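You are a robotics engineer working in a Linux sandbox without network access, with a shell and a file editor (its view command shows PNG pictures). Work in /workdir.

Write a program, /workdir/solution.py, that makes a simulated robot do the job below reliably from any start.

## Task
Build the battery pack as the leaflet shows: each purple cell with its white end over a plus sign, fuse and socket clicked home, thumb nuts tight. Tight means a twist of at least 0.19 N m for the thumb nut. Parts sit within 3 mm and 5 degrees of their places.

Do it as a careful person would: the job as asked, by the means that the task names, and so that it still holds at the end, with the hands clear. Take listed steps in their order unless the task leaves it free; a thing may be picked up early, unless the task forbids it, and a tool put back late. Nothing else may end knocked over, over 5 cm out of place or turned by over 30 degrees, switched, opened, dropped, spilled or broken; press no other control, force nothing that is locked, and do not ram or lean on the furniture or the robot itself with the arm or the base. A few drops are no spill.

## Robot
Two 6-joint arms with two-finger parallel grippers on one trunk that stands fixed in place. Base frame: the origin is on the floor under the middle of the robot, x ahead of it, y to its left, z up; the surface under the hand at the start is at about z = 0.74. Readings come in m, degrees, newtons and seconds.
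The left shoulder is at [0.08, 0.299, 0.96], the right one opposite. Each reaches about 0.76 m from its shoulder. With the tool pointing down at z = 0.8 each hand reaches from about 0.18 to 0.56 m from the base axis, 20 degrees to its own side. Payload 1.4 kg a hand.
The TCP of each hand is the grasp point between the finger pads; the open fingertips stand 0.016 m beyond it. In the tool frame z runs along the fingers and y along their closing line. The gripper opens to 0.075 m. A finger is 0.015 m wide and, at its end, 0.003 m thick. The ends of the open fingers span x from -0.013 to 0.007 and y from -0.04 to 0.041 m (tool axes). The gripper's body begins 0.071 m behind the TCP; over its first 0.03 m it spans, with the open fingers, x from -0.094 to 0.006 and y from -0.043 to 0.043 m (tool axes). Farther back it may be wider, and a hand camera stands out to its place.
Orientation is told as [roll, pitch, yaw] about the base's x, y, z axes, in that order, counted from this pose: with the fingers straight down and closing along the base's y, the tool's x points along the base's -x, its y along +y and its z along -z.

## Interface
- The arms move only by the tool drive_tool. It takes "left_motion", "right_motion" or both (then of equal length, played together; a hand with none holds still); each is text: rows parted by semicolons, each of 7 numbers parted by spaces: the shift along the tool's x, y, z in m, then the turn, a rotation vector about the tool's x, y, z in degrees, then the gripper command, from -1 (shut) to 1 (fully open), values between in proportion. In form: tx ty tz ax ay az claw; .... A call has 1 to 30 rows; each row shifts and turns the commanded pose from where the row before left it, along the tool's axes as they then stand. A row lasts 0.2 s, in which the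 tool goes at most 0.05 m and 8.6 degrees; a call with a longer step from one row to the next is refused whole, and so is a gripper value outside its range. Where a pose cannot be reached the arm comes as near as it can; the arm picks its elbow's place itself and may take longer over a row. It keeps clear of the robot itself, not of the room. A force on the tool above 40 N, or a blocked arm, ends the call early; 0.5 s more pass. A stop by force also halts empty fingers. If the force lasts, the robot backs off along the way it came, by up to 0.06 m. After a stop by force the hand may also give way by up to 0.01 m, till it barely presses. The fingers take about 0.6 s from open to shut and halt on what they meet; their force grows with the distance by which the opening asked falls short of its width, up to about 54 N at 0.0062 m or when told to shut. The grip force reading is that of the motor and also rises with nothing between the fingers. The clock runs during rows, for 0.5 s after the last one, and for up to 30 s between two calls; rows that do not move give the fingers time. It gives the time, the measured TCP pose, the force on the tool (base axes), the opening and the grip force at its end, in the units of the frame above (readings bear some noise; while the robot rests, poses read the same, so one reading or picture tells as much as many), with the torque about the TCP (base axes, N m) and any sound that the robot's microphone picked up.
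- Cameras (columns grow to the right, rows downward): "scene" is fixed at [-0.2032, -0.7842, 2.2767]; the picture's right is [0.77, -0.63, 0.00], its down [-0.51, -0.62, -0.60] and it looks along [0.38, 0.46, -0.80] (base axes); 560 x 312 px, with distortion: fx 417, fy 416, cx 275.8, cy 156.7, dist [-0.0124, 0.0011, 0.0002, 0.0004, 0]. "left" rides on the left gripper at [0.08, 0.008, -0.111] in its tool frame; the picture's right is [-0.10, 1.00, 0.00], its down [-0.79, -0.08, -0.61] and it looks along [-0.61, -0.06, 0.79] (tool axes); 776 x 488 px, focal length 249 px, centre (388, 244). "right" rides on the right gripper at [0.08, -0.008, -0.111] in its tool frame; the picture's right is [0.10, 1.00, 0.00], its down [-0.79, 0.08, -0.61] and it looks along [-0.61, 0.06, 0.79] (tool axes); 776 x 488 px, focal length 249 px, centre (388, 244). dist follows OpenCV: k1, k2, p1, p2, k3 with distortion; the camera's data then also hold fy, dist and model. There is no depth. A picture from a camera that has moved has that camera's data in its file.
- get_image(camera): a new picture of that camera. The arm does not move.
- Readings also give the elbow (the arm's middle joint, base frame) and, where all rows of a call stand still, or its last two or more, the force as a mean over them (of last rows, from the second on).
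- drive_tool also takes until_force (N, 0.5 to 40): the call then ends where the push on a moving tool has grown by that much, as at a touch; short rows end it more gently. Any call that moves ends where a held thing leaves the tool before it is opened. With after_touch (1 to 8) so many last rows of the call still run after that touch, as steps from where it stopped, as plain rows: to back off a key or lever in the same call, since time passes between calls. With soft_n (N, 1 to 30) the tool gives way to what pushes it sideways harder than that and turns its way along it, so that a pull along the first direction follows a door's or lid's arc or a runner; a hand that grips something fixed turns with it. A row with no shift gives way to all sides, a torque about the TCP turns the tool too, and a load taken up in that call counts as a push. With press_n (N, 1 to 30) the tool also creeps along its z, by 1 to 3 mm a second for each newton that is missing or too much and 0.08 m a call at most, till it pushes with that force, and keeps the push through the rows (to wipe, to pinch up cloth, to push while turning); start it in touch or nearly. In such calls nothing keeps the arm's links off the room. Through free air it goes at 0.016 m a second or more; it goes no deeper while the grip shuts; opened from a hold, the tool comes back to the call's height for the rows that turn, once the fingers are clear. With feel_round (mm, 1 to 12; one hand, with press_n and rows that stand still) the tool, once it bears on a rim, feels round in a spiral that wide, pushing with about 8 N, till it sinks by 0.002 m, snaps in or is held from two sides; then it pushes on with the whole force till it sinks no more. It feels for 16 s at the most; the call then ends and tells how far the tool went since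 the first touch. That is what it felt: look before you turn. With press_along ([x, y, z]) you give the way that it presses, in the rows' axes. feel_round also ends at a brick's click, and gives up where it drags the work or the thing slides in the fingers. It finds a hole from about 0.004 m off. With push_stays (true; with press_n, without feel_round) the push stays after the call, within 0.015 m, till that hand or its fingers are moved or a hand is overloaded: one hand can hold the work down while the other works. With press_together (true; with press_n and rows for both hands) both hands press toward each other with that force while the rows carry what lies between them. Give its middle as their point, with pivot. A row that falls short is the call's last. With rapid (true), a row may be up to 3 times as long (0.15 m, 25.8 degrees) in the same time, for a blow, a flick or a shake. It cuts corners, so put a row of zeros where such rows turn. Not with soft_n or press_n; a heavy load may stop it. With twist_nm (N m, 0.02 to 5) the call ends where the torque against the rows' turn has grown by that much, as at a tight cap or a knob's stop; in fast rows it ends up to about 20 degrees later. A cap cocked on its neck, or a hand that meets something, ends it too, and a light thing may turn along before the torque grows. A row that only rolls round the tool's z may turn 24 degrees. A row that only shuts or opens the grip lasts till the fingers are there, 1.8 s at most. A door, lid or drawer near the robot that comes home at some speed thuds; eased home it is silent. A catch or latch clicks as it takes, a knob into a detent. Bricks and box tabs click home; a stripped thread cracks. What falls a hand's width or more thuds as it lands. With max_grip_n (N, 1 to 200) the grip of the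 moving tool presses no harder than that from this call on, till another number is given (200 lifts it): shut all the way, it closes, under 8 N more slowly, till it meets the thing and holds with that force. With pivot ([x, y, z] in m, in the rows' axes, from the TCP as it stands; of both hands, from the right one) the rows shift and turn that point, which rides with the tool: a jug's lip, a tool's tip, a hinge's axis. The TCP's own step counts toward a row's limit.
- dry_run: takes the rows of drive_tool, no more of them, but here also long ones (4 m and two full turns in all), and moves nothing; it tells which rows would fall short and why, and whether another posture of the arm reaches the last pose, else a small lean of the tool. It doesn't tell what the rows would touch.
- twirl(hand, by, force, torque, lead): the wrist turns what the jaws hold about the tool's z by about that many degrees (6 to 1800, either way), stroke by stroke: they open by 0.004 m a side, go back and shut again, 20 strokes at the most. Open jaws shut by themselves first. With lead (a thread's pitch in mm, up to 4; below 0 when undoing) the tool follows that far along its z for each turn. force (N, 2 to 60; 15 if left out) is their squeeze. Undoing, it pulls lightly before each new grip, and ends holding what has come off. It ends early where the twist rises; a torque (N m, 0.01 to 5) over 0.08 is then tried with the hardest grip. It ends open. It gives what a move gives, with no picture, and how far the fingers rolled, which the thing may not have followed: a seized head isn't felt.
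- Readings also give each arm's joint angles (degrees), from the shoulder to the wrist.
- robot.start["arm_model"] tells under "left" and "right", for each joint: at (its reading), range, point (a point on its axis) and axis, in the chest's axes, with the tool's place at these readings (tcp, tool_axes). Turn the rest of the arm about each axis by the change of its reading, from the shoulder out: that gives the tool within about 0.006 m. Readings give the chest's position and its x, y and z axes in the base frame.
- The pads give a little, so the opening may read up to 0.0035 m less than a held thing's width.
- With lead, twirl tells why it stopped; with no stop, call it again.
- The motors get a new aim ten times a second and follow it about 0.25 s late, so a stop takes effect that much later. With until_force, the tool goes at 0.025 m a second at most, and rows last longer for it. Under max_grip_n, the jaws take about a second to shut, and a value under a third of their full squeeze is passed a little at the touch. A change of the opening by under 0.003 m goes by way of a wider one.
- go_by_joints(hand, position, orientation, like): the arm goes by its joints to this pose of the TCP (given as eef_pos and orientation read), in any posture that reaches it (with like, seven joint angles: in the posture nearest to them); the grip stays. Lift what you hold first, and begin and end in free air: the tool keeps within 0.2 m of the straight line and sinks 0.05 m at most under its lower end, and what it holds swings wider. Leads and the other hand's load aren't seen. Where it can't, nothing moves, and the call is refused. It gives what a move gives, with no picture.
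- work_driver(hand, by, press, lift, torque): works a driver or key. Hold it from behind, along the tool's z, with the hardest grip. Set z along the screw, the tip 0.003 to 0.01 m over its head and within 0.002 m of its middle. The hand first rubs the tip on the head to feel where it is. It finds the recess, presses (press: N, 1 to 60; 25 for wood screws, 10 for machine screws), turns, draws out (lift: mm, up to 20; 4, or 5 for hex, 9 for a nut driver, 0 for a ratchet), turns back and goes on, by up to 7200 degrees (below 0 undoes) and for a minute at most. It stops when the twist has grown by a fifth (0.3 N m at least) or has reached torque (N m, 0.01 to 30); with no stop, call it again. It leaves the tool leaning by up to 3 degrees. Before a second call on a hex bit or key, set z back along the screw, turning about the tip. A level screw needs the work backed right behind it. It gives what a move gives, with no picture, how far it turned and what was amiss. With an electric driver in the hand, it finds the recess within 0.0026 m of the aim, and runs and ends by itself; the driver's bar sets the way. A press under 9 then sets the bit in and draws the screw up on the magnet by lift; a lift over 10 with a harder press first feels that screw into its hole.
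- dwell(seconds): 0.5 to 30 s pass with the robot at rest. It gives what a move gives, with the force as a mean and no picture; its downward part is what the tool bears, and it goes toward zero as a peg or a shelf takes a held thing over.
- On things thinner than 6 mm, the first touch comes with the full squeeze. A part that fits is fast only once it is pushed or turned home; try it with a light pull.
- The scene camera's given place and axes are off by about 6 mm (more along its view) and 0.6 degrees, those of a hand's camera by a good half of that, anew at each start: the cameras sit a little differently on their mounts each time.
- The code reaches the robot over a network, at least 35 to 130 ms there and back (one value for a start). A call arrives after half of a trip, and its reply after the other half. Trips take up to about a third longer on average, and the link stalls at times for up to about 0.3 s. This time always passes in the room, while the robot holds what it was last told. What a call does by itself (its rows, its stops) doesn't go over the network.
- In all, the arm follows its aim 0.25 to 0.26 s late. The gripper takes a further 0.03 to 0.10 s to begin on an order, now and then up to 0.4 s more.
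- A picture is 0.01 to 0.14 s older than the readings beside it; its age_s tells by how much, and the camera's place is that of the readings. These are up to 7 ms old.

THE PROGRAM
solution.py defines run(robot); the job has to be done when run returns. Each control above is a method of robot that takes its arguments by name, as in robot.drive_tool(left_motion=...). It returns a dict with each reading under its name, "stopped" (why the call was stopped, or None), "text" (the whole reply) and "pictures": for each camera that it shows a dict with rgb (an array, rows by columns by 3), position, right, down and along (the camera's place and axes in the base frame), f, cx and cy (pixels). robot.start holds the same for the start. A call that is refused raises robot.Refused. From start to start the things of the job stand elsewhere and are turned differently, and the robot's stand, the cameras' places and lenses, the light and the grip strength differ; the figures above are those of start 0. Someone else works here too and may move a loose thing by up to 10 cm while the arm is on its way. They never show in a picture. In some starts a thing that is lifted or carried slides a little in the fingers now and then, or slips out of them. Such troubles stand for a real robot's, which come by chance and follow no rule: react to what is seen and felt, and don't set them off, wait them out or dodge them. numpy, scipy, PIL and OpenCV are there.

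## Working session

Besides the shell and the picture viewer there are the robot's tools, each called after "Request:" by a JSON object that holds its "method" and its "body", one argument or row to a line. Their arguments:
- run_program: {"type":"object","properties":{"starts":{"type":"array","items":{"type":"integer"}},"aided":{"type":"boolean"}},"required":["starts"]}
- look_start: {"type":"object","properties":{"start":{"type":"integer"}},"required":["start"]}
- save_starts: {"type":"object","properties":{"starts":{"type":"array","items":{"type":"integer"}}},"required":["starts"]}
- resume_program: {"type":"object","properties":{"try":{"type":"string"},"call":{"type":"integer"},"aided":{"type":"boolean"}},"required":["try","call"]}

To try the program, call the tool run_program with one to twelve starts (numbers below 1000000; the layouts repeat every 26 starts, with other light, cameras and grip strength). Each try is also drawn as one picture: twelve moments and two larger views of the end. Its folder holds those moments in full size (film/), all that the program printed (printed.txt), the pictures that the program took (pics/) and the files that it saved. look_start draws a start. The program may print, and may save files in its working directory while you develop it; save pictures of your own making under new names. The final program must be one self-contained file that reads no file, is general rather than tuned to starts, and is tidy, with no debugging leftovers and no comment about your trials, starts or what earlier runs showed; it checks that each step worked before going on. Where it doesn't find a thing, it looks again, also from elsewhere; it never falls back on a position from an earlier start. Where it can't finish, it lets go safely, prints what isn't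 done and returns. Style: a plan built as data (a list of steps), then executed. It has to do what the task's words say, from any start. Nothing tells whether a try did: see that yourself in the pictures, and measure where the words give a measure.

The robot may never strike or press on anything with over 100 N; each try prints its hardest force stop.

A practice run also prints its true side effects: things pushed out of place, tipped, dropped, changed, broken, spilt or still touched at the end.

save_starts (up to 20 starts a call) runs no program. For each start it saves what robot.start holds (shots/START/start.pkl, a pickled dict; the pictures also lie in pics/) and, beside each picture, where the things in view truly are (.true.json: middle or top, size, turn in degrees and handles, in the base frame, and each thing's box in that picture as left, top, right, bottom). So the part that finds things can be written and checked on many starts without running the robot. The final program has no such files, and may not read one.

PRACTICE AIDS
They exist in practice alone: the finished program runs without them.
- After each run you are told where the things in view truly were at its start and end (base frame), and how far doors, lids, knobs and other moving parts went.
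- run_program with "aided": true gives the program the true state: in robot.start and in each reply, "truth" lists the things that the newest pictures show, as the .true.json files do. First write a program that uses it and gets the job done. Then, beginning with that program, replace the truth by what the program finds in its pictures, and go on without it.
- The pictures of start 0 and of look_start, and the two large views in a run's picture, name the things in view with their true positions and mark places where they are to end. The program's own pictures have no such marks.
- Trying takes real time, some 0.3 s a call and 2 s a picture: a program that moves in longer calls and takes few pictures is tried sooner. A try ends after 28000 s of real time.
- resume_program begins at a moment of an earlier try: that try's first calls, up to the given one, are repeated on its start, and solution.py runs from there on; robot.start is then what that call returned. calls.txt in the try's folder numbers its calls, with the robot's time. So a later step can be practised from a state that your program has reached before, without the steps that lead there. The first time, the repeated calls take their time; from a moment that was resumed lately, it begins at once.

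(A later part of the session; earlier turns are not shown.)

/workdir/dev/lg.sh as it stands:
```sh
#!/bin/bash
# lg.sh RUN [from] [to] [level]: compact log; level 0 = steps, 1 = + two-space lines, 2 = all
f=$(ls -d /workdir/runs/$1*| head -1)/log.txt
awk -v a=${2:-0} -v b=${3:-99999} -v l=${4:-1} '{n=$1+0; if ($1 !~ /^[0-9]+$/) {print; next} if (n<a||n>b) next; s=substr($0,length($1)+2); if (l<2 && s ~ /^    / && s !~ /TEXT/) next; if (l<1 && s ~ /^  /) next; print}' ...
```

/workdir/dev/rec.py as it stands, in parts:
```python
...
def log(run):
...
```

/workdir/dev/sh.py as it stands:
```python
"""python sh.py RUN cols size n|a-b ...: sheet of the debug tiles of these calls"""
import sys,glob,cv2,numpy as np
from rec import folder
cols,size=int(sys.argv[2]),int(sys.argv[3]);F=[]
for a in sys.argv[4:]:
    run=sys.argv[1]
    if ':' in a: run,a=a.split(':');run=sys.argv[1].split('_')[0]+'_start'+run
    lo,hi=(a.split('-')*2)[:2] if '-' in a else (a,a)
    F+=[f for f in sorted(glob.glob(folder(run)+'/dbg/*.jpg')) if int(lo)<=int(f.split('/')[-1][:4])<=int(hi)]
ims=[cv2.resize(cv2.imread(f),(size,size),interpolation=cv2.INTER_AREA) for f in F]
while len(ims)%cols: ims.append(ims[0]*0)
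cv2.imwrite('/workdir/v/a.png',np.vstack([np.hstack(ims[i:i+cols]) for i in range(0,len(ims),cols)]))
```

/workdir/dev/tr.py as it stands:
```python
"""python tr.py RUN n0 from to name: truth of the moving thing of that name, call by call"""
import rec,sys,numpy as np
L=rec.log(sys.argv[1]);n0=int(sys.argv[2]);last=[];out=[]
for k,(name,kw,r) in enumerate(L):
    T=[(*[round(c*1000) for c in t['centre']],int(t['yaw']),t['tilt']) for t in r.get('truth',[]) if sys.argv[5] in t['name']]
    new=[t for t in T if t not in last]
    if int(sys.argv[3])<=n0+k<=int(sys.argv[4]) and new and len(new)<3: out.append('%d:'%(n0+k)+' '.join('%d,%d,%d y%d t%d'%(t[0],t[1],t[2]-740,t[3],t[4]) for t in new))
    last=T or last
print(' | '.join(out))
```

```bash
cd /workdir/dev; W=170 ./lg.sh 039_start22 1365 1490 2 | grep -v "settle\|housing" | head -90; python sh.py 039_start22 6 220 1371-1440 && echo ok
```

```text
1371 seat 0.45 0.56 miss 1.56 0.57 [-1 0.3 0.2 -2.8 -0.4 0.3]
1371 match fuse 0.45 -> [0.46, 0.23, 0.0, 0.24, 0.47, 0.27, 0.31, 0.25, 0.0, 0.24] [-1.8 1.3 1 2.9 0.3 -178.3]
1371 seat 0.47 miss 2.31 0.48 [-1.4 0.8 0 -2.1 -1.3 0.7]
1371 truth (([496., -156., 27]), 90.0, 0) seat [497.7 -167.6 27 ]
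1371 ===== socket t 3146 cpu 860
1377 match socket 0.73 -> [0.73] [6.7 -2.4 -3.6 0 0 2.5]
1377 plan first 0.26 last 0.32 direct inf
1377 relay 80.22 then left inf usable 275
1377 move socket [568 -437 28] right w 16.00 open 30.00 skew 0 cost 3.52 joints [-2 58 61 42 46 55] [350 -405 11]
1380 hover 0.46 0.54 73 [-2.7 6 -3.4 0 0 -0.2]
1385 down [-0.7 0.2 -0.4 -0.1 -0.2 0 ] [-2.8 -0.2 0.8]
1386 gap 14.90 of 16.00
1390 held [0.6, 0.6, 0.54] 0 44 [-3.1 0 6.2 0 0 0 ] [-0.2 -0.2 1.3 0 -0.1 -0.2] gap 14.80
1393 plan first 0.00 last 0.32 direct inf
1393 relay 9.50 then right 0.08 usable 425
1393 move socket [350 -405 11] right w 16.00 open 30.00 skew 0 cost 1.17 joints [-41 52 89 64 -35 54] [405 -330 16]
1397 hover 0.70 0.83 144 [-0.4 -1.5 0.6 0 0 0.7]
1400 down [0.6 -0.6 0.1 0.1 0.1 -0.2] [-0.2 0.6 1.8]
1401 gap 15.10 of 16.00
1405 held [0.49, 0.37, 0.63] 2 39 [0.7 -0.1 -2.9 0 2.2 -0.1] [0 0 -0.9 0 5.4 0 ] gap 15.10
1408 plan first 0.00 last 0.32 direct 0.33
1408 move socket [405 -330 16] right w 22.20 open 36.20 skew 0 cost 0.01 joints [1 38 90 53 -4 -52] direct
1411 hover 0.49 0.50 135 [0.5 -2.4 -1.6 0 0 0.8]
1416 down [-0.9 0.1 -1 0.2 0.1 0 ] [-0.3 0.1 1.6]
1417 gap 21.10 of 22.20
1418 ways [0.0] 0
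1421 held [0.25, 0.25, 0.25, 0.33, 0.33, 0.22, 0.3] 0 121 [-0.2 0 -4 0 -0.5 0 ] [0 0 0 0 0 0] gap 21.10
1421 line-up 3.70 0.93 release [0 0 0 0 0 0] 30.20
1424 held [0.21, 0.21, 0.21, 0.3, 0.33, 0.18, 0.22] 0 111 [-1.8 -0.1 -1.5 0 0 0 ] [0 0 0 0 0 0] gap 21.10
1424 line-up 0.57 0.41 release [0 0 0 0 0 0] 30.20
1429 down 23.14 [-0.9 0.1 -0.6 -0.2 -0.1 -0.1] [1.4 -0.5 0.3]
1430 down 19.29 [-1 -0.3 0.1 -0.2 -0.1 -0.1] [-2.6 -1 1.6]
1431 down 15.43 [-0.4 -0.1 0.3 -0.2 -0.1 -0.1] [-0.3 -0.3 1.1]
1432 down 11.57 [-0.5 -0.4 1 -0.2 0 -0.1] [-2.4 -0.2 0.9]
1433 down 7.71 [-0.9 0.1 0.2 -0.2 0.1 -0.1] [-0.7 0.1 0.2]
1434 down 3.86 [-0.7 -0.5 0.1 -0.2 0.1 -0.1] [-0.2 -0.2 0.2]
1435 down 0.00 [-0.8 -0.1 0.6 -0.2 0.1 -0.1] [-0.5 -0.5 3.2]
1436 TEXT None | ['the right tool went since the first touch: [0.0001, -0.0002, -0.0002]']
1436 felt 0 [3.1 -1.3 10.9]
1437 held [0.26, 0.23, 0.17, 0.17, 0.15, 0.25, 0.2] 0 72 [0.7 0 -5.1 0 0.1 0 ] [0 0 0 0 0 0] gap 21.10
1437 inserted 0.78 0.00 [-1.2 0.3 0.6 -0.2 1.3 -0.1]
1437 inserted 0.78 0.00 [-1.2 0.3 0.6 -0.2 1.3 -0.1]
1440 seat 0.61 0.67 miss 16.60 33.34 [0.3 -0.3 -1.3 5.6 179 0 ]
1448 seat 0.53 0.50 miss 17.06 32.53 [-1.1 1.3 0.7 3.6 179 0 ]
1448 match socket 0.53 -> [0.48, 0.55, 0.21, 0.13, 0.5, 0.24, 0.13, 0.22, 0.5, 0.08] [0.4 1.6 -0.6 3.4 173.5 0.4]
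1448 seat 0.55 miss 17.97 32.46 [-0.8 1.8 0 3.2 174.8 0.8]
1448 TROUBLE the socket does not sit in its place
1454 audit blue plate 0.64 1.46 2.31
1454 audit red plate 0.60 1.12 1.62
1454 audit cell 1 0.54 1.66 3.45
1454 audit cell 8 0.60 1.40 0.92
1454 audit cell 2 0.47 1.62 1.30
1454 audit cell 7 0.46 0.85 0.82
1454 audit cell 3 0.55 1.12 2.43
1454 audit cell 6 0.31 1.50 1.82
1455 seat 0.16 0.30 miss 0.10 0.59 [0.1 0 0.6 0 0 0 ]
1461 seat 0.33 0.42 miss 1.10 2.27 [0.4 0.2 0.7 -0.2 -2.8 1 ]
1461 match cell 0.33 -> [0.34, 0.29, 0.14, 0.13, 0.06, 0.15, 0.1, 0.1] [1.6 1.4 0.1 -0.2 -2.7 0.3]
1461 seat 0.34 miss 0.00 0.00 [0 0 0 0 0 0]
1461 audit cell 4 0.48 1.17 3.77
1462 seat 0.27 0.49 miss 0.95 0.39 [-0.8 0.4 -0.4 0 0 -0.2]
1468 seat 0.51 0.54 miss 1.21 0.58 [0.3 0.7 0.6 0 0 -0.8]
1468 match cell 0.51 -> [0.51, 0.11, 0.11, 0.08, 0.06, 0.48, 0.08, 0.07, 0.12, 0.1] [0.3 1.1 0.9 0 0 -0.6]
1468 seat 0.51 miss 1.53 0.95 [0.3 1.1 0.9 0 0 -0.6]
1468 audit bar 0.47 2.29 4.73
1468 audit fuse 0.60 0.67 0.51
1468 plan first 3.27 last 0.32 direct inf
1468 relay 32.09 then right 4.38 usable 209
1468 move socket [488 -195 25] right w 16.00 open 30.00 skew 0.00 cost 10.16 joints [1 50 75 54 -51 -92] [320 -510 11]
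1471 hover 0.00 0.34 23 [0 3.5 0.9 0 0 -0.2]
1474 down [-0.1 1.8 1.1 0.4 0.3 -0.1] [-1 0.2 1.1]
1475 gap 22.40 of 16.00
1478 again gap 22.00 of 16.00 [-1.6 0.3 -0.8]
1480 TROUBLE the fingers did not get hold of the socket
1486 match socket 0.55 -> [0.48, 0.47, 0.45, 0.14, 0.13, 0.13, 0.29, 0.35, 0.09, 0.27] [0 -4.9 -2.9 -3 -1 -1.9]
1486 plan first 4.59 last 0.32 direct inf
1486 relay 33.89 then right 4.38 usable 215
1486 move socket [487 -196 26] right w 16.00 open 30.00 skew 0.00 cost 11.16 joints [2 48 79 49 -48 -88] [320 -510 11]
1489 hover 0.00 0.45 25 [0.9 1 0.3 0.1 0 1.8]
ok
```

View /workdir/v/a.png

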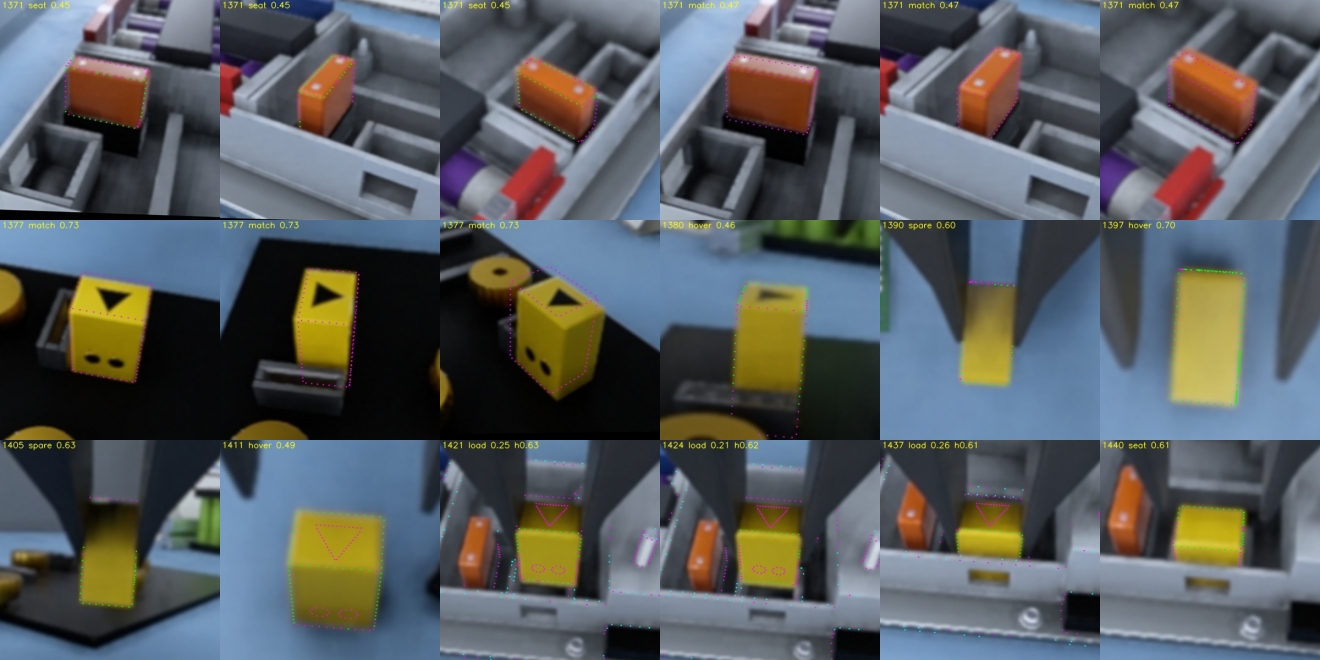

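```bash
cd /workdir/dev; W=170 ./lg.sh 039_start22 186 215 2 | grep -v "housing" | head -40; python tr.py 039_start22 0 190 230 cell; python sh.py 039_start22 4 320 186-204 && echo ok
```

```text
188 seat 0.40 0.41 miss 0.70 0.66 [-0.4 0 0.7 0 0 0.2]
195 seat 0.53 0.50 miss 1.23 1.34 [0.1 1 0.9 0.2 -1 0.1]
195 match red plate 0.53 -> [0.53, 0.54, 0.57] [-0.8 1.7 -6.2 -3.7 0.1 -178.7]
195 seat 0.57 miss 2.74 1.49 [-0.7 1.8 1 0.3 2.9 0.2]
195 truth (([482., -42., 26]), 90.0, 0) seat [486.1 -52.9 25.6]
195 ===== cell 1 t 415 cpu 57
195 plan first 0.00 last 4.34 direct 7.30
195 move cell [307 294 13] left w 18.40 open 27.40 skew 0 cost 1.95 joints [10 33 106 66 -7 -110] direct
199 hover 0.91 0.89 103 [-2.7 1.9 -0.7 0 0 0.3]
201 settle 0.61 0.43
202 down [0.1 -0.1 -0.6 -0.3 -0.1 0.2] [-0.4 -0.6 1.9]
203 gap 16.80 of 18.40
204 TEXT stop r9l: the held thing left the tool| ['heard: thud', 'stopped in row 9 (left hand): the held thing left the tool; the commanded pose is now the measured one']
204 TROUBLE the cell is not in the fingers
203:295,298,13 y28 t10 | 204:116,304,-731 y72 t158 | 205:116,304,-731 y73 t159
ok
```

```bash
cd /workdir/dev; sed -n 215,362p src/c_vision.py
```

```text
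        profile = self.view.sample(pixels[:, None] + offsets[:, None] * self.normals[:, None])
        change = (profile[:, 2:] - profile[:, :-2]) / self.view.contrast
        slope = (change * unit(self.step)[:, None]).sum(2)
        if self.shaded:
            slope = np.where((self.paint[0] == self.paint[1])[:, None], np.abs(slope), slope)
        slope *= np.clip(slope / (np.linalg.norm(change, axis=2) + 1e-6) / 0.7, 0, 1)
        before, here, after = slope[:, :-2], slope[:, 1:-1], slope[:, 2:]
        offsets = offsets[2:-2]
        full = 0.3 * np.maximum(np.linalg.norm(self.step, axis=1, keepdims=True), 30)
        strength = np.minimum(here / full, 1) * ((here > before) & (here >= after) & (here > 4))
        peak = (strength * np.exp(-0.7 * (offsets / reach) ** 2)).argmax(1)
        pick = np.arange(len(peak)), peak
        bend = np.minimum(before[pick] - 2 * here[pick] + after[pick], -1e-6)
        fine = np.clip(0.25 * (before[pick] - after[pick]) / bend, -0.3, 0.3)
        self.found = pixels + (offsets[peak] + fine)[:, None] * self.normals
        self.weight = np.clip((strength[pick] - 0.15) / 0.5, 0, 1)

    def misses(self, at):
        return ((self.view.project(apply(at, self.points)) - self.found) * self.normals).sum(1)

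    def equations(self, at, scale):
        """Robust normal equations for a nudge of the body's pose."""
        world = apply(at, self.points)
        local = apply(inv(self.view.camera), world)
        slant = (self.normals * local[:, :2]).sum(1) / local[:, 2]
        rate = (np.c_[self.normals, -slant] * self.view.focal / local[:, 2:]) @ self.view.camera[:3, :3].T
        jacobian = np.c_[rate, np.cross(world - at[:3, 3], rate)]
        miss = self.misses(at)
        weight = self.weight / (1 + (miss / scale) ** 2) ** 2
        return (jacobian.T * weight) @ jacobian, -(jacobian.T * weight) @ miss

    def support(self, at):
        return (self.weight / (1 + (self.misses(at) / 0.9) ** 4)).sum()


def stiffness(mm, degrees, axes=np.eye(3)):
    """The information matrix of a pose that is known to so many mm and degrees along the axes."""
    spread = np.r_[np.ones(3) * mm, np.radians(np.ones(3) * degrees)]
    frame = np.kron(np.eye(2), axes)
    return frame @ np.diag(spread ** -2.0) @ frame.T


class Fit:
    """The pose of a shape that best matches the edges in the views, starting from a guess.

    Where there are several views, each may see the shape a little off, as its camera is.
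    With `slide`, the colours first place it in each view, within so many mm."""

    def __init__(self, views, shape, guess, prior, others=(), reaches=(6, 3, 1.5), most=700, slide=0, shaded=False):
        own = [Edges(view, shape, guess, others, 120).slid(guess, slide) if slide else guess for view in views]
        at = own[0] if len(views) == 1 else guess
        firm = stiffness(1.4, 0.3) if len(views) > 1 else stiffness(0.003, 0.001)
        for stage, reach in enumerate(reaches):
            if stage == 0 or np.abs(difference(at, traced) * [1, 1, 1, 40, 40, 40]).max() > 1:
                traced = at
                self.edges = [Edges(view, shape, seen, others, most, reach + 1, shaded)
                              for view, seen in zip(views, own)]
            for _ in range(2):
                for edges, seen in zip(self.edges, own):
                    edges.search(seen, reach)
                for scale in (0.8 * reach, 0.5 * reach):
                    terms = [edges.equations(seen, scale) for edges, seen in zip(self.edges, own)]
                    normals, pulls = np.array([t[0] for t in terms]), np.array([t[1] for t in terms])[..., None]
                    gaps = difference(np.array(own), at)[..., None]
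                    apart = np.linalg.norm(gaps[:, :3], axis=1, keepdims=True)
                    tie = firm / (1 + (apart / max(3, np.median(apart))) ** 2)
                    gains = np.linalg.inv(normals + tie)
                    self.information = (tie @ gains @ normals).sum(0)
                    pull = (tie @ gains @ (pulls + normals @ gaps)).sum(0)[:, 0] + prior @ difference(guess, at)
                    step = np.linalg.solve(self.information + prior, pull)
                    steps = gains @ (pulls + tie @ (step[:, None] - gaps))
                    at, own = nudged(at, step), [nudged(seen, delta[:, 0]) for seen, delta in zip(own, steps)]
        self.pose, self.own = at, own
        self.count = sum(len(edges.points) for edges in self.edges)
        self.support = sum(edges.support(seen) for edges, seen in zip(self.edges, own))
        self.share = self.support / max(self.count, 1)

    def agreement(self):
        """The share of the edges that have the right tints on both sides."""
        return sum(edges.tints_agree(seen, [(0, 0)]).all(1).sum()
                   for edges, seen in zip(self.edges, self.own)) / max(self.count, 1)


class Overhead:
    """The views merged into maps of a patch of the bench, as if seen from straight above."""

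    def __init__(self, views, low, high, step=2.0):
        self.views, self.low, self.step = views, np.array(low[:2], float), step
        self.x, self.y = (np.arange(a, b, step, dtype=np.float32) for a, b in zip(low[:2], high))
        self.layers = {}

    def layer(self, view, height):
        """The view's tint at each cell of the level plane at that height."""
        seen = inv(view.camera) @ shift(*self.low, height)
        plane = seen[:3, [1, 0, 3]] * [self.step, self.step, 1]
        lens = np.array([[view.focal, 0, view.centre[0]], [0, view.focal, view.centre[1]], [0, 0, 1]])
        return cv2.warpPerspective(view.tints, lens @ plane, (len(self.y), len(self.x)),
                                   flags=cv2.WARP_INVERSE_MAP | cv2.INTER_NEAREST)

    def weights(self):
        """For each view, how much it counts at each cell: the more, the steeper it looks down on it."""
        cameras = np.array([view.camera[:3, 3] for view in self.views], np.float32)
        return [np.rint(255 * (z * z / ((self.x[:, None] - x) ** 2 + (self.y - y) ** 2 + z * z)) ** 3).astype(np.uint8)
                for x, y, z in cameras]

    def share(self, tints, height):
        """At each cell, the share of the views that show one of the tints."""
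        if height not in self.layers:
            votes = np.zeros((13, len(self.x) * len(self.y)), np.uint16)
            for view, weight in zip(self.views, self.weights):
                near = np.flatnonzero(weight > 1)
                votes[self.layer(view, height).ravel()[near], near] += weight.ravel()[near]
            votes[UNSEEN] = 0
            self.layers[height] = (votes * (np.float32(255) / (votes.sum(0, np.float32) + 1))).astype(np.uint8)
        return self.layers[height][list(tints)].sum(0, np.float32).reshape(len(self.x), -1) / 255

    def cells(self, points):
        index = np.rint((points[..., :2] - self.low) / self.step).astype(int)
        return np.clip(index[..., 0], 0, len(self.x) - 1), np.clip(index[..., 1], 0, len(self.y) - 1)

    def search(self, pattern, yaws, count, apart):
        """The best matches of a pattern, as (score, level pose on the bench), `apart` mm from each other.

        A pattern lists (weight, tints, height, points); its first entry tells where to try it."""
        maps = [self.share(tints, height) for _, tints, height, _ in pattern]
        anchor = pattern[0][3].mean(0)
        near = cv2.blur(maps[0], (5, 5))[::2, ::2]
        spots = np.argwhere(near > 0.25 * min(near.max(), 0.8) + 0.01) * 2
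        if not len(spots):
            return []
        border = int(260 / self.step)
        width = len(self.y) + 2 * border
        maps = [np.pad(shares, border).ravel() for shares in maps]
        scores = np.zeros((len(yaws), len(spots)), np.float32)
        for k, axes in enumerate(turn(Z, yaws)[:, :2, :2]):
            for shares, (weight, _, _, points) in zip(maps, pattern):
                offsets = np.rint((points - anchor) @ axes.T / self.step).astype(int) + border
                scores[k] += weight * shares[(offsets @ [width, 1])[:, None] + spots @ [width, 1]].mean(0)
        scores /= sum(max(entry[0], 0) for entry in pattern)
        spots = spots * self.step + self.low
        best, matches = scores.max(0), []
        while len(matches) < count and best.max() > 0:
            i = best.argmax()
            matches.append((best[i], shift(*spots[i]) @ turn(Z, yaws[scores[:, i].argmax()]) @ shift(*-anchor)))
            best[np.linalg.norm(spots - spots[i], axis=1) < apart] = 0
        return matches
```

View /workdir/v/a.png

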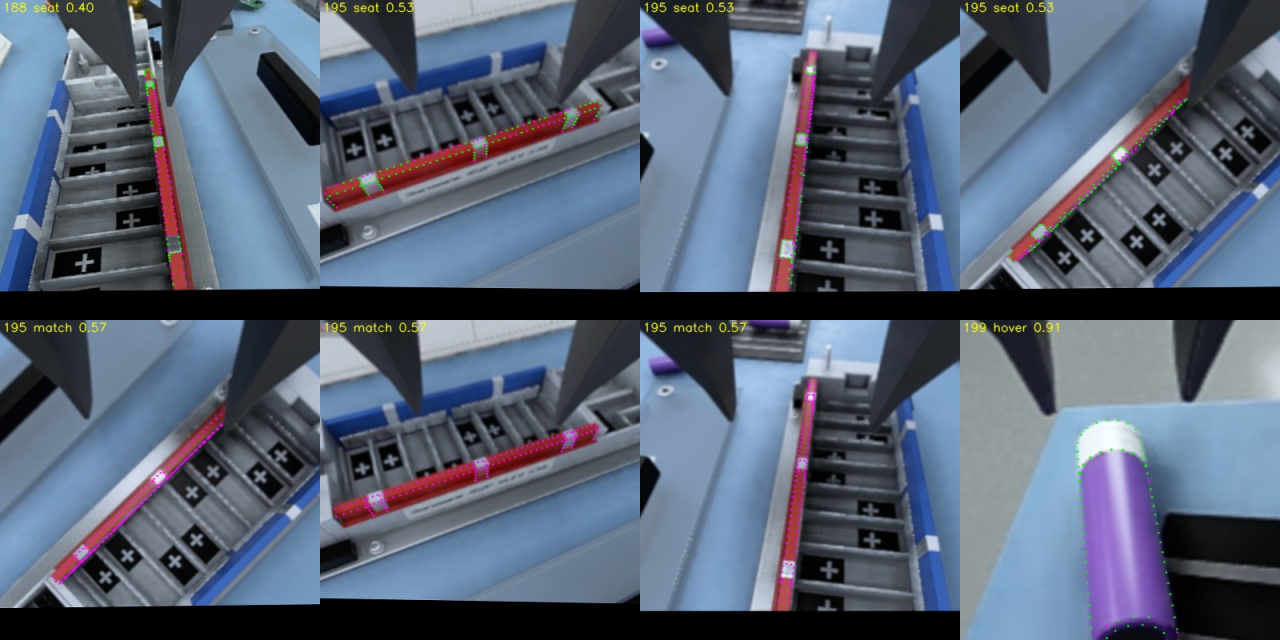

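```bash
cd /workdir/dev; cat src/d_hand.py; python - <<'E'
import rec
L=rec.log('039_start22')
for k in (203,204):
    n,kw,r=L[k];print(n,{a:(b if not isinstance(b,str) else b[:600]) for a,b in kw.items()});print(r['text'][:700])
E
```

```text
from b_arm import *  # dev
from c_vision import *  # dev

# ---------------------------------------------------------------- the hand

# Friction leaves each joint so many degrees behind its aim.
DEAD_BANDS = np.array([0.05, 0.3, 0.1, 0.5, 0.45, 0.5])
MOST_LAG = 1.6
MOST_PRESS_N = 30.0
FULL_GAP = 75.0
TIP = 16.0
# Sections of a finger: tool z, front x, outer and inner face counted from half the gap.
FINGER_SECTIONS = ((TIP, -5.4, 2.74, 0.13), (2, -18, 5.24, 0.13), (-11, -29.8, 7.63, 0.96),
                   (-40, -56.4, 19.84, 2.88), (-54, -72, 28, 3.0))
FINGER_BACK = 5.65
FINGER_CORNERS = 16
HAND_HULL = np.vstack([grid((-95, 8), (-43, 43), (-58, -80, -100)), grid((-78, 7), (-48, 48), -60),
                       grid(95, (-20, 20), (-104, -132))])


class Trouble(Exception):
    """A step went wrong."""


class Blocked(Trouble):
    """An arm has no free way."""


class Stuck(Exception):
    """Trying again won't help."""


def hand_shape(gap):
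    solids = [box((-94, 3), (-42, 42), (-66, -85), "hand", 0),
              box((-80, -7), (-39, 39), (-85, -104), "hand", 0),
              rod(2, (-43, 0), 31, (-100, -210), "hand", 0)]
    for side in (1, -1):
        for k in range(4):
            corners = [(x, side * (gap / 2 + y), z) for z, front, outer, inner in FINGER_SECTIONS[k:k + 2]
                       for x, y in ((front, inner), (FINGER_BACK, inner), (FINGER_BACK, outer), (front, inner + 1.5))]
            edges = [(0, 4), (2, 6)] * (k < 3) + [(0, 1), (1, 2), (2, 3), (3, 0)] * (k == 0)
            solids.append(hull(corners, "hand", edges, 1.5))
        solids.append(box((-80, 7), (0, side * (gap / 2 + 29)), (-54, -72), "hand", 0))
    return Shape(solids)


@functools.lru_cache(maxsize=64)
def hand_points(gap):
    """Points on the hand and its camera, the fingers' corners last; a fourth column has the room that each needs."""
    points = [grid(np.linspace(-95, 8, 6), np.linspace(-43, 43, 5), (-58, -100)),
              grid((-78, -35, 7), (-gap / 2 - 29, gap / 2 + 29), (-54, -72)),
              grid((70, 95), (-20, 0, 20), (-104, -132)), grid((20, 45), (-15, 15), -116),
              grid((-75, -43, -11), (-31, 0, 31), (-140, -190))]
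    corners = []
    for side in (1, -1):
        rings = [[(x, side * (gap / 2 + y), z) for x, y in (
            (front, inner), (FINGER_BACK, inner), (FINGER_BACK, outer), (front / 2, 0.8 * outer), (front, inner + 1.5))]
            for z, front, outer, inner in FINGER_SECTIONS]
        corners += [np.array(ring)[[2, 4]] for ring in rings[:4]]
        points += [rings[0], along(*rings[0][:2], 2.5)[0], along(rings[0][2], rings[0][4], 2.5)[0]]
        for step, lower, upper in zip((2.5, 4, 8, 12), rings, rings[1:]):
            points += [along(a, b, step)[0] for a, b in zip(lower, upper)]
    points = np.vstack(points + corners)
    return np.c_[points, 0.04 * np.hypot(points[:, 0], points[:, 2] - TIP)]


def reported_camera(picture):
    axes = Rotation.from_matrix(np.array([picture[k] for k in ("right", "down", "along")]).T).as_matrix()
    return pose(np.array(picture["position"]) * 1000 - BENCH_Z * Z, axes)


class Arm:
    """One arm. Its poses are true poses: the readings, corrected by the calibration.

    goal: where the joints are meant to be. aim: what the motors are told for that. drag: on which side of its
    dead band each joint is, from -1 to 1. lag: what else keeps them off their aim. error: the move that takes
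    the scene to where this arm, as it stands, sees it."""

    def __init__(self, robot, side):
        self.robot, self.side = robot, side
        self.sign = 1 if side == "left" else -1
        self.model = Kinematics(robot.start, side)
        self.offsets, self.give, self.base = np.zeros(6), USUAL_GIVE, np.eye(4)
        self.clicks = 0
        self.read(robot.start)
        self.told_mount = inv(self.model.forward(self.joints)) @ reported_camera(robot.start["pictures"][side])
        self.mount, self.balance, self.sharpness = self.told_mount, np.ones(3, np.float32), 1.0
        self.goal, self.aim, self.drag, self.lag = self.joints, self.joints, np.zeros(6), np.zeros(6)
        self.error = np.eye(4)
        self.opening, self.astray = FULL_GAP, False

    def read(self, reply):
        name = self.side + "_"
        axes = Rotation.from_euler("xyz", reply[name + "orientation"], degrees=True).as_matrix()
        told = pose(np.array(reply[name + "eef_pos"]) * 1000 - BENCH_Z * Z, axes) @ POINTING_DOWN
        self.joints = self.model.inverse(told)
        self.gap = reply[name + "finger_gap"] * 1000
        self.force = np.array(reply[name + "wrist_force"])
        self.moment = np.array(reply[name + "moment"])
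        self.stopped = reply["stopped"] or ("out of reach" if "out of reach" in reply["text"] else None)
        self.clicks += "snap" in reply["text"] or "click" in reply["text"]
        extra = [l for l in reply["text"].split("\n") if not l.startswith(("stops so far", "left_", "right_", "chest", "clock", "left joints allow", "right joints allow"))]  # dev
        if self.stopped or extra: log("    TEXT", self.stopped, "|", extra)  # dev

    def tool_at(self, joints):
        return self.base @ self.model.forward(joints + self.offsets + self.give * self.model.weight_torques(joints))

    def joints_for(self, tools):
        joints = self.model.inverse(inv(self.base) @ tools) - self.offsets
        return joints - self.give * self.model.weight_torques(joints)

    @property
    def tool(self):
        return self.tool_at(self.joints)

    @property
    def meant(self):
        return self.tool_at(self.goal)

    def send(self, aims, **options):
        """Plays one row for each joint aim. Tells whether they all ran."""
        tools = self.model.forward(np.vstack([self.aim, aims]))
        claw = np.clip(2 * self.opening / FULL_GAP - 1, -1, 1)
        rows = [" ".join(f"{v:.6f}" for v in (*step[:3, 3] / 1000, *np.degrees(rotvec(step)), claw))
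                for step in inv(tools[:-1]) @ tools[1:]]
        for first in range(0, len(rows), 30):
            motion = {self.side + "_motion": "; ".join(rows[first:first + 30])}
            try:
                self.read(self.robot.drive_tool(**motion, **options))
            except self.robot.Refused as refusal:
                self.stopped, self.lag = str(refusal), np.zeros(6)
                log("REFUSED", refusal)  # dev
            if self.stopped or "press_n" in options:
                self.goal, self.aim, self.drag, self.astray = self.joints, self.joints, np.zeros(6), True
                return False
        self.aim = aims[-1]
        return True

    def play(self, goals, **options):
        """Takes the joints through one goal a row, aiming beyond each by their dead bands."""
        aims, side = [], self.drag
        for goal in goals:
            side = np.clip(side + (goal - self.goal) / 0.08, -1, 1)
            self.goal, self.drag = goal, self.drag + np.clip(side - self.drag, -0.7, 0.7)
            aims.append(goal + self.lag + DEAD_BANDS * self.drag)
        return self.send(aims, **options)

    def get_bearings(self):
        """Rows are steps from the last aim. After a stop, this sets that aim anew; the hand must be in free air."""
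        tool = self.model.forward(self.joints)
        angles = Rotation.from_matrix((tool @ POINTING_DOWN)[:3, :3]).as_euler("xyz", degrees=True)
        aim = self.joints
        with contextlib.suppress(self.robot.Refused):
            self.read(self.robot.go_by_joints(hand=self.side, orientation=angles.tolist(),
                                              position=((tool[:3, 3] + BENCH_Z * Z) / 1000).tolist()))
            self.goal, self.aim, self.drag, self.astray = aim, aim, np.zeros(6), False

    def follow(self, waypoints, pace=30.0, **options):
        """Goes through joint waypoints, at some `pace` mm a row at most, starting and ending smoothly."""
        corners = np.vstack([self.goal, waypoints])
        fine = np.vstack([np.linspace(a, b, 8, endpoint=False) for a, b in zip(corners, corners[1:])] + [corners[-1]])
        tools = self.model.forward(fine)
        steps = inv(tools[:-1]) @ tools[1:]
        turns = np.degrees(Rotation.from_matrix(steps[:, :3, :3]).magnitude())
        rows = np.maximum(np.linalg.norm(steps[:, :3, 3], axis=1) / pace, turns / min(7.5, pace / 3))
        rows = np.r_[0, np.cumsum(rows + 1e-9)]
        count = int(np.ceil(rows[-1])) + 4
        speeds = np.minimum(1, (np.minimum(np.arange(count), np.arange(count)[::-1]) + 0.5) / 3.5)
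        marks = np.cumsum(speeds) / speeds.sum() * rows[-1]
        return self.play(np.array([np.interp(marks, rows, column) for column in fine.T]).T, **options)

    def glide(self, target, pace=8.0, **options):
        """Goes straight to a tool pose."""
        start = self.meant
        tools = [nudged(start, share * difference(target, start)) for share in np.linspace(0.1, 1, 10)]
        return self.follow(self.model.clip(self.joints_for(np.array(tools))), pace, **options)

    def learn_lag(self, trust):
        """After a free move: notes how far the joints stay from their goal."""
        if np.abs(self.goal - self.joints).max() < 1.5 * MOST_LAG:
            self.lag = np.clip(self.lag + trust * (self.goal - self.joints), -MOST_LAG, MOST_LAG)

    def bear_down(self, force, slides=np.zeros((3, 3)), **options):
        """Presses straight down, and slides along a way meanwhile if told to; the rows' axes are those of the readings."""
        if force > MOST_PRESS_N:
            self.glide(shift(z=-25) @ self.tool, 5, until_force=force)
            return
        here, below = self.model.forward(self.joints_for(np.array([self.tool, shift(z=-5) @ self.tool])))
        joints = self.joints_for(np.array([shift(*slide) @ self.tool for slide in slides]))
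        self.send(self.aim + joints - joints[0], press_n=force,
                  press_along=unit((inv(here) @ below)[:3, 3]).tolist(), **options)

    def grip(self, opening, **options):
        self.opening = opening
        return self.send([self.aim], **options)

    def look(self):
        picture = self.robot.get_image(camera=self.side)["pictures"][self.side]
        view = View(picture, None)
        view.arm, view.gap = self, self.gap
        view.joints = self.model.inverse(reported_camera(picture) @ inv(self.told_mount))
        self.situate(view)
        return view

    def situate(self, view):
        view.camera = self.tool_at(view.joints) @ self.mount
        view.balance = self.balance
        view.riders = [(hand_shape(view.gap), inv(self.mount))]
drive_tool {'left_motion': '-0.000000 0.000000 0.000000 0.000000 0.000000 0.000000 -1.000000', 'max_grip_n': 200}
clock: 416.3
left_eef_pos: [0.2926, 0.321, 0.7606]
left_orientation: [22.6, -14.3, 115.3]
left_wrist_force: [0.0, 0.4, 2.5]
left_mean force: [0.05, 0.16, 1.54]
left_moment: [-0.02, 0.05, -0.05]
left_finger_gap: 0.0168
left_finger_force: 54.6
left_joint angles: [-10.3, 33.2, 0.0, 121.0, 51.5, 96.9, 109.4]
left_elbow: [0.2237, 0.3307, 1.1798]
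right_eef_pos: [0.2379, -0.4503, 0.9682]
right_orientation: [0.3, 4.7, -35.6]
right_wrist_force: [1.1, -1.1, 0.7]
right_mean force: [1.1, -0.81, 0.11]
right_moment: [-0.02, 0.01, 0.03]
right_finger_gap: 0.075
right_finger_force: 0.0
right_joint angles: [-39.4, 5.4, 0.0, 102.6, 76.7, 90.1, -3.8]
right_elbow: [0.0942, -0.3302, 1.2246]
left joints allow a tu
drive_tool {'left_motion': '-0.000724 0.000592 -0.002002 -0.051619 -0.061875 0.094903 -1.000000; -0.001425 0.000547 -0.003565 -0.024816 -0.138234 0.267881 -1.000000; -0.002017 0.000356 -0.004959 0.013768 -0.219680 0.324368 -1.000000; -0.002271 -0.000402 -0.005486 0.100614 -0.287012 0.241771 -1.000000; -0.001883 -0.000455 -0.005575 0.065391 -0.179882 -0.002342 -1.000000; -0.001384 -0.000290 -0.005707 0.005481 -0.002364 -0.002317 -1.000000; -0.000991 -0.000201 -0.004077 0.003848 -0.001684 -0.001636 -1.000000; -0.000593 -0.000126 -0.002446 0.002282 -0.001004 -0.000972 -1.000000; -0.000199 -0.000037 -0.000815 0.000756 -0.000'}
clock: 419.1
left_eef_pos: [0.3048, 0.3275, 0.7909]
left_orientation: [22.5, -14.2, 115.2]
left_wrist_force: [0.7, -0.6, 0.9]
left_moment: [0.0, -0.01, 0.0]
left_finger_gap: 0.0
left_finger_force: 42.4
left_joint angles: [-11.1, 30.1, 0.0, 116.3, 59.1, 97.3, 108.6]
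left_elbow: [0.2059, 0.3278, 1.1904]
right_eef_pos: [0.2379, -0.4506, 0.9681]
right_orientation: [0.2, 4.7, -35.5]
right_wrist_force: [0.1, 0.6, 1.5]
right_moment: [0.0, 0.02, 0.01]
right_finger_gap: 0.075
right_finger_force: 0.1
right_joint angles: [-39.4, 5.5, 0.0, 102.6, 76.7, 90.1, -3.9]
right_elbow: [0.0942, -0.3302, 1.2246]
left joints allow a turn about the tool's z of: [230.0, 0.0]
chest position: [0.0001, 0.0001, 0.9602]
```

```bash
cd /workdir/dev; python sh.py 039_start25 6 220 636-681 && echo ok
```

```text
ok
```

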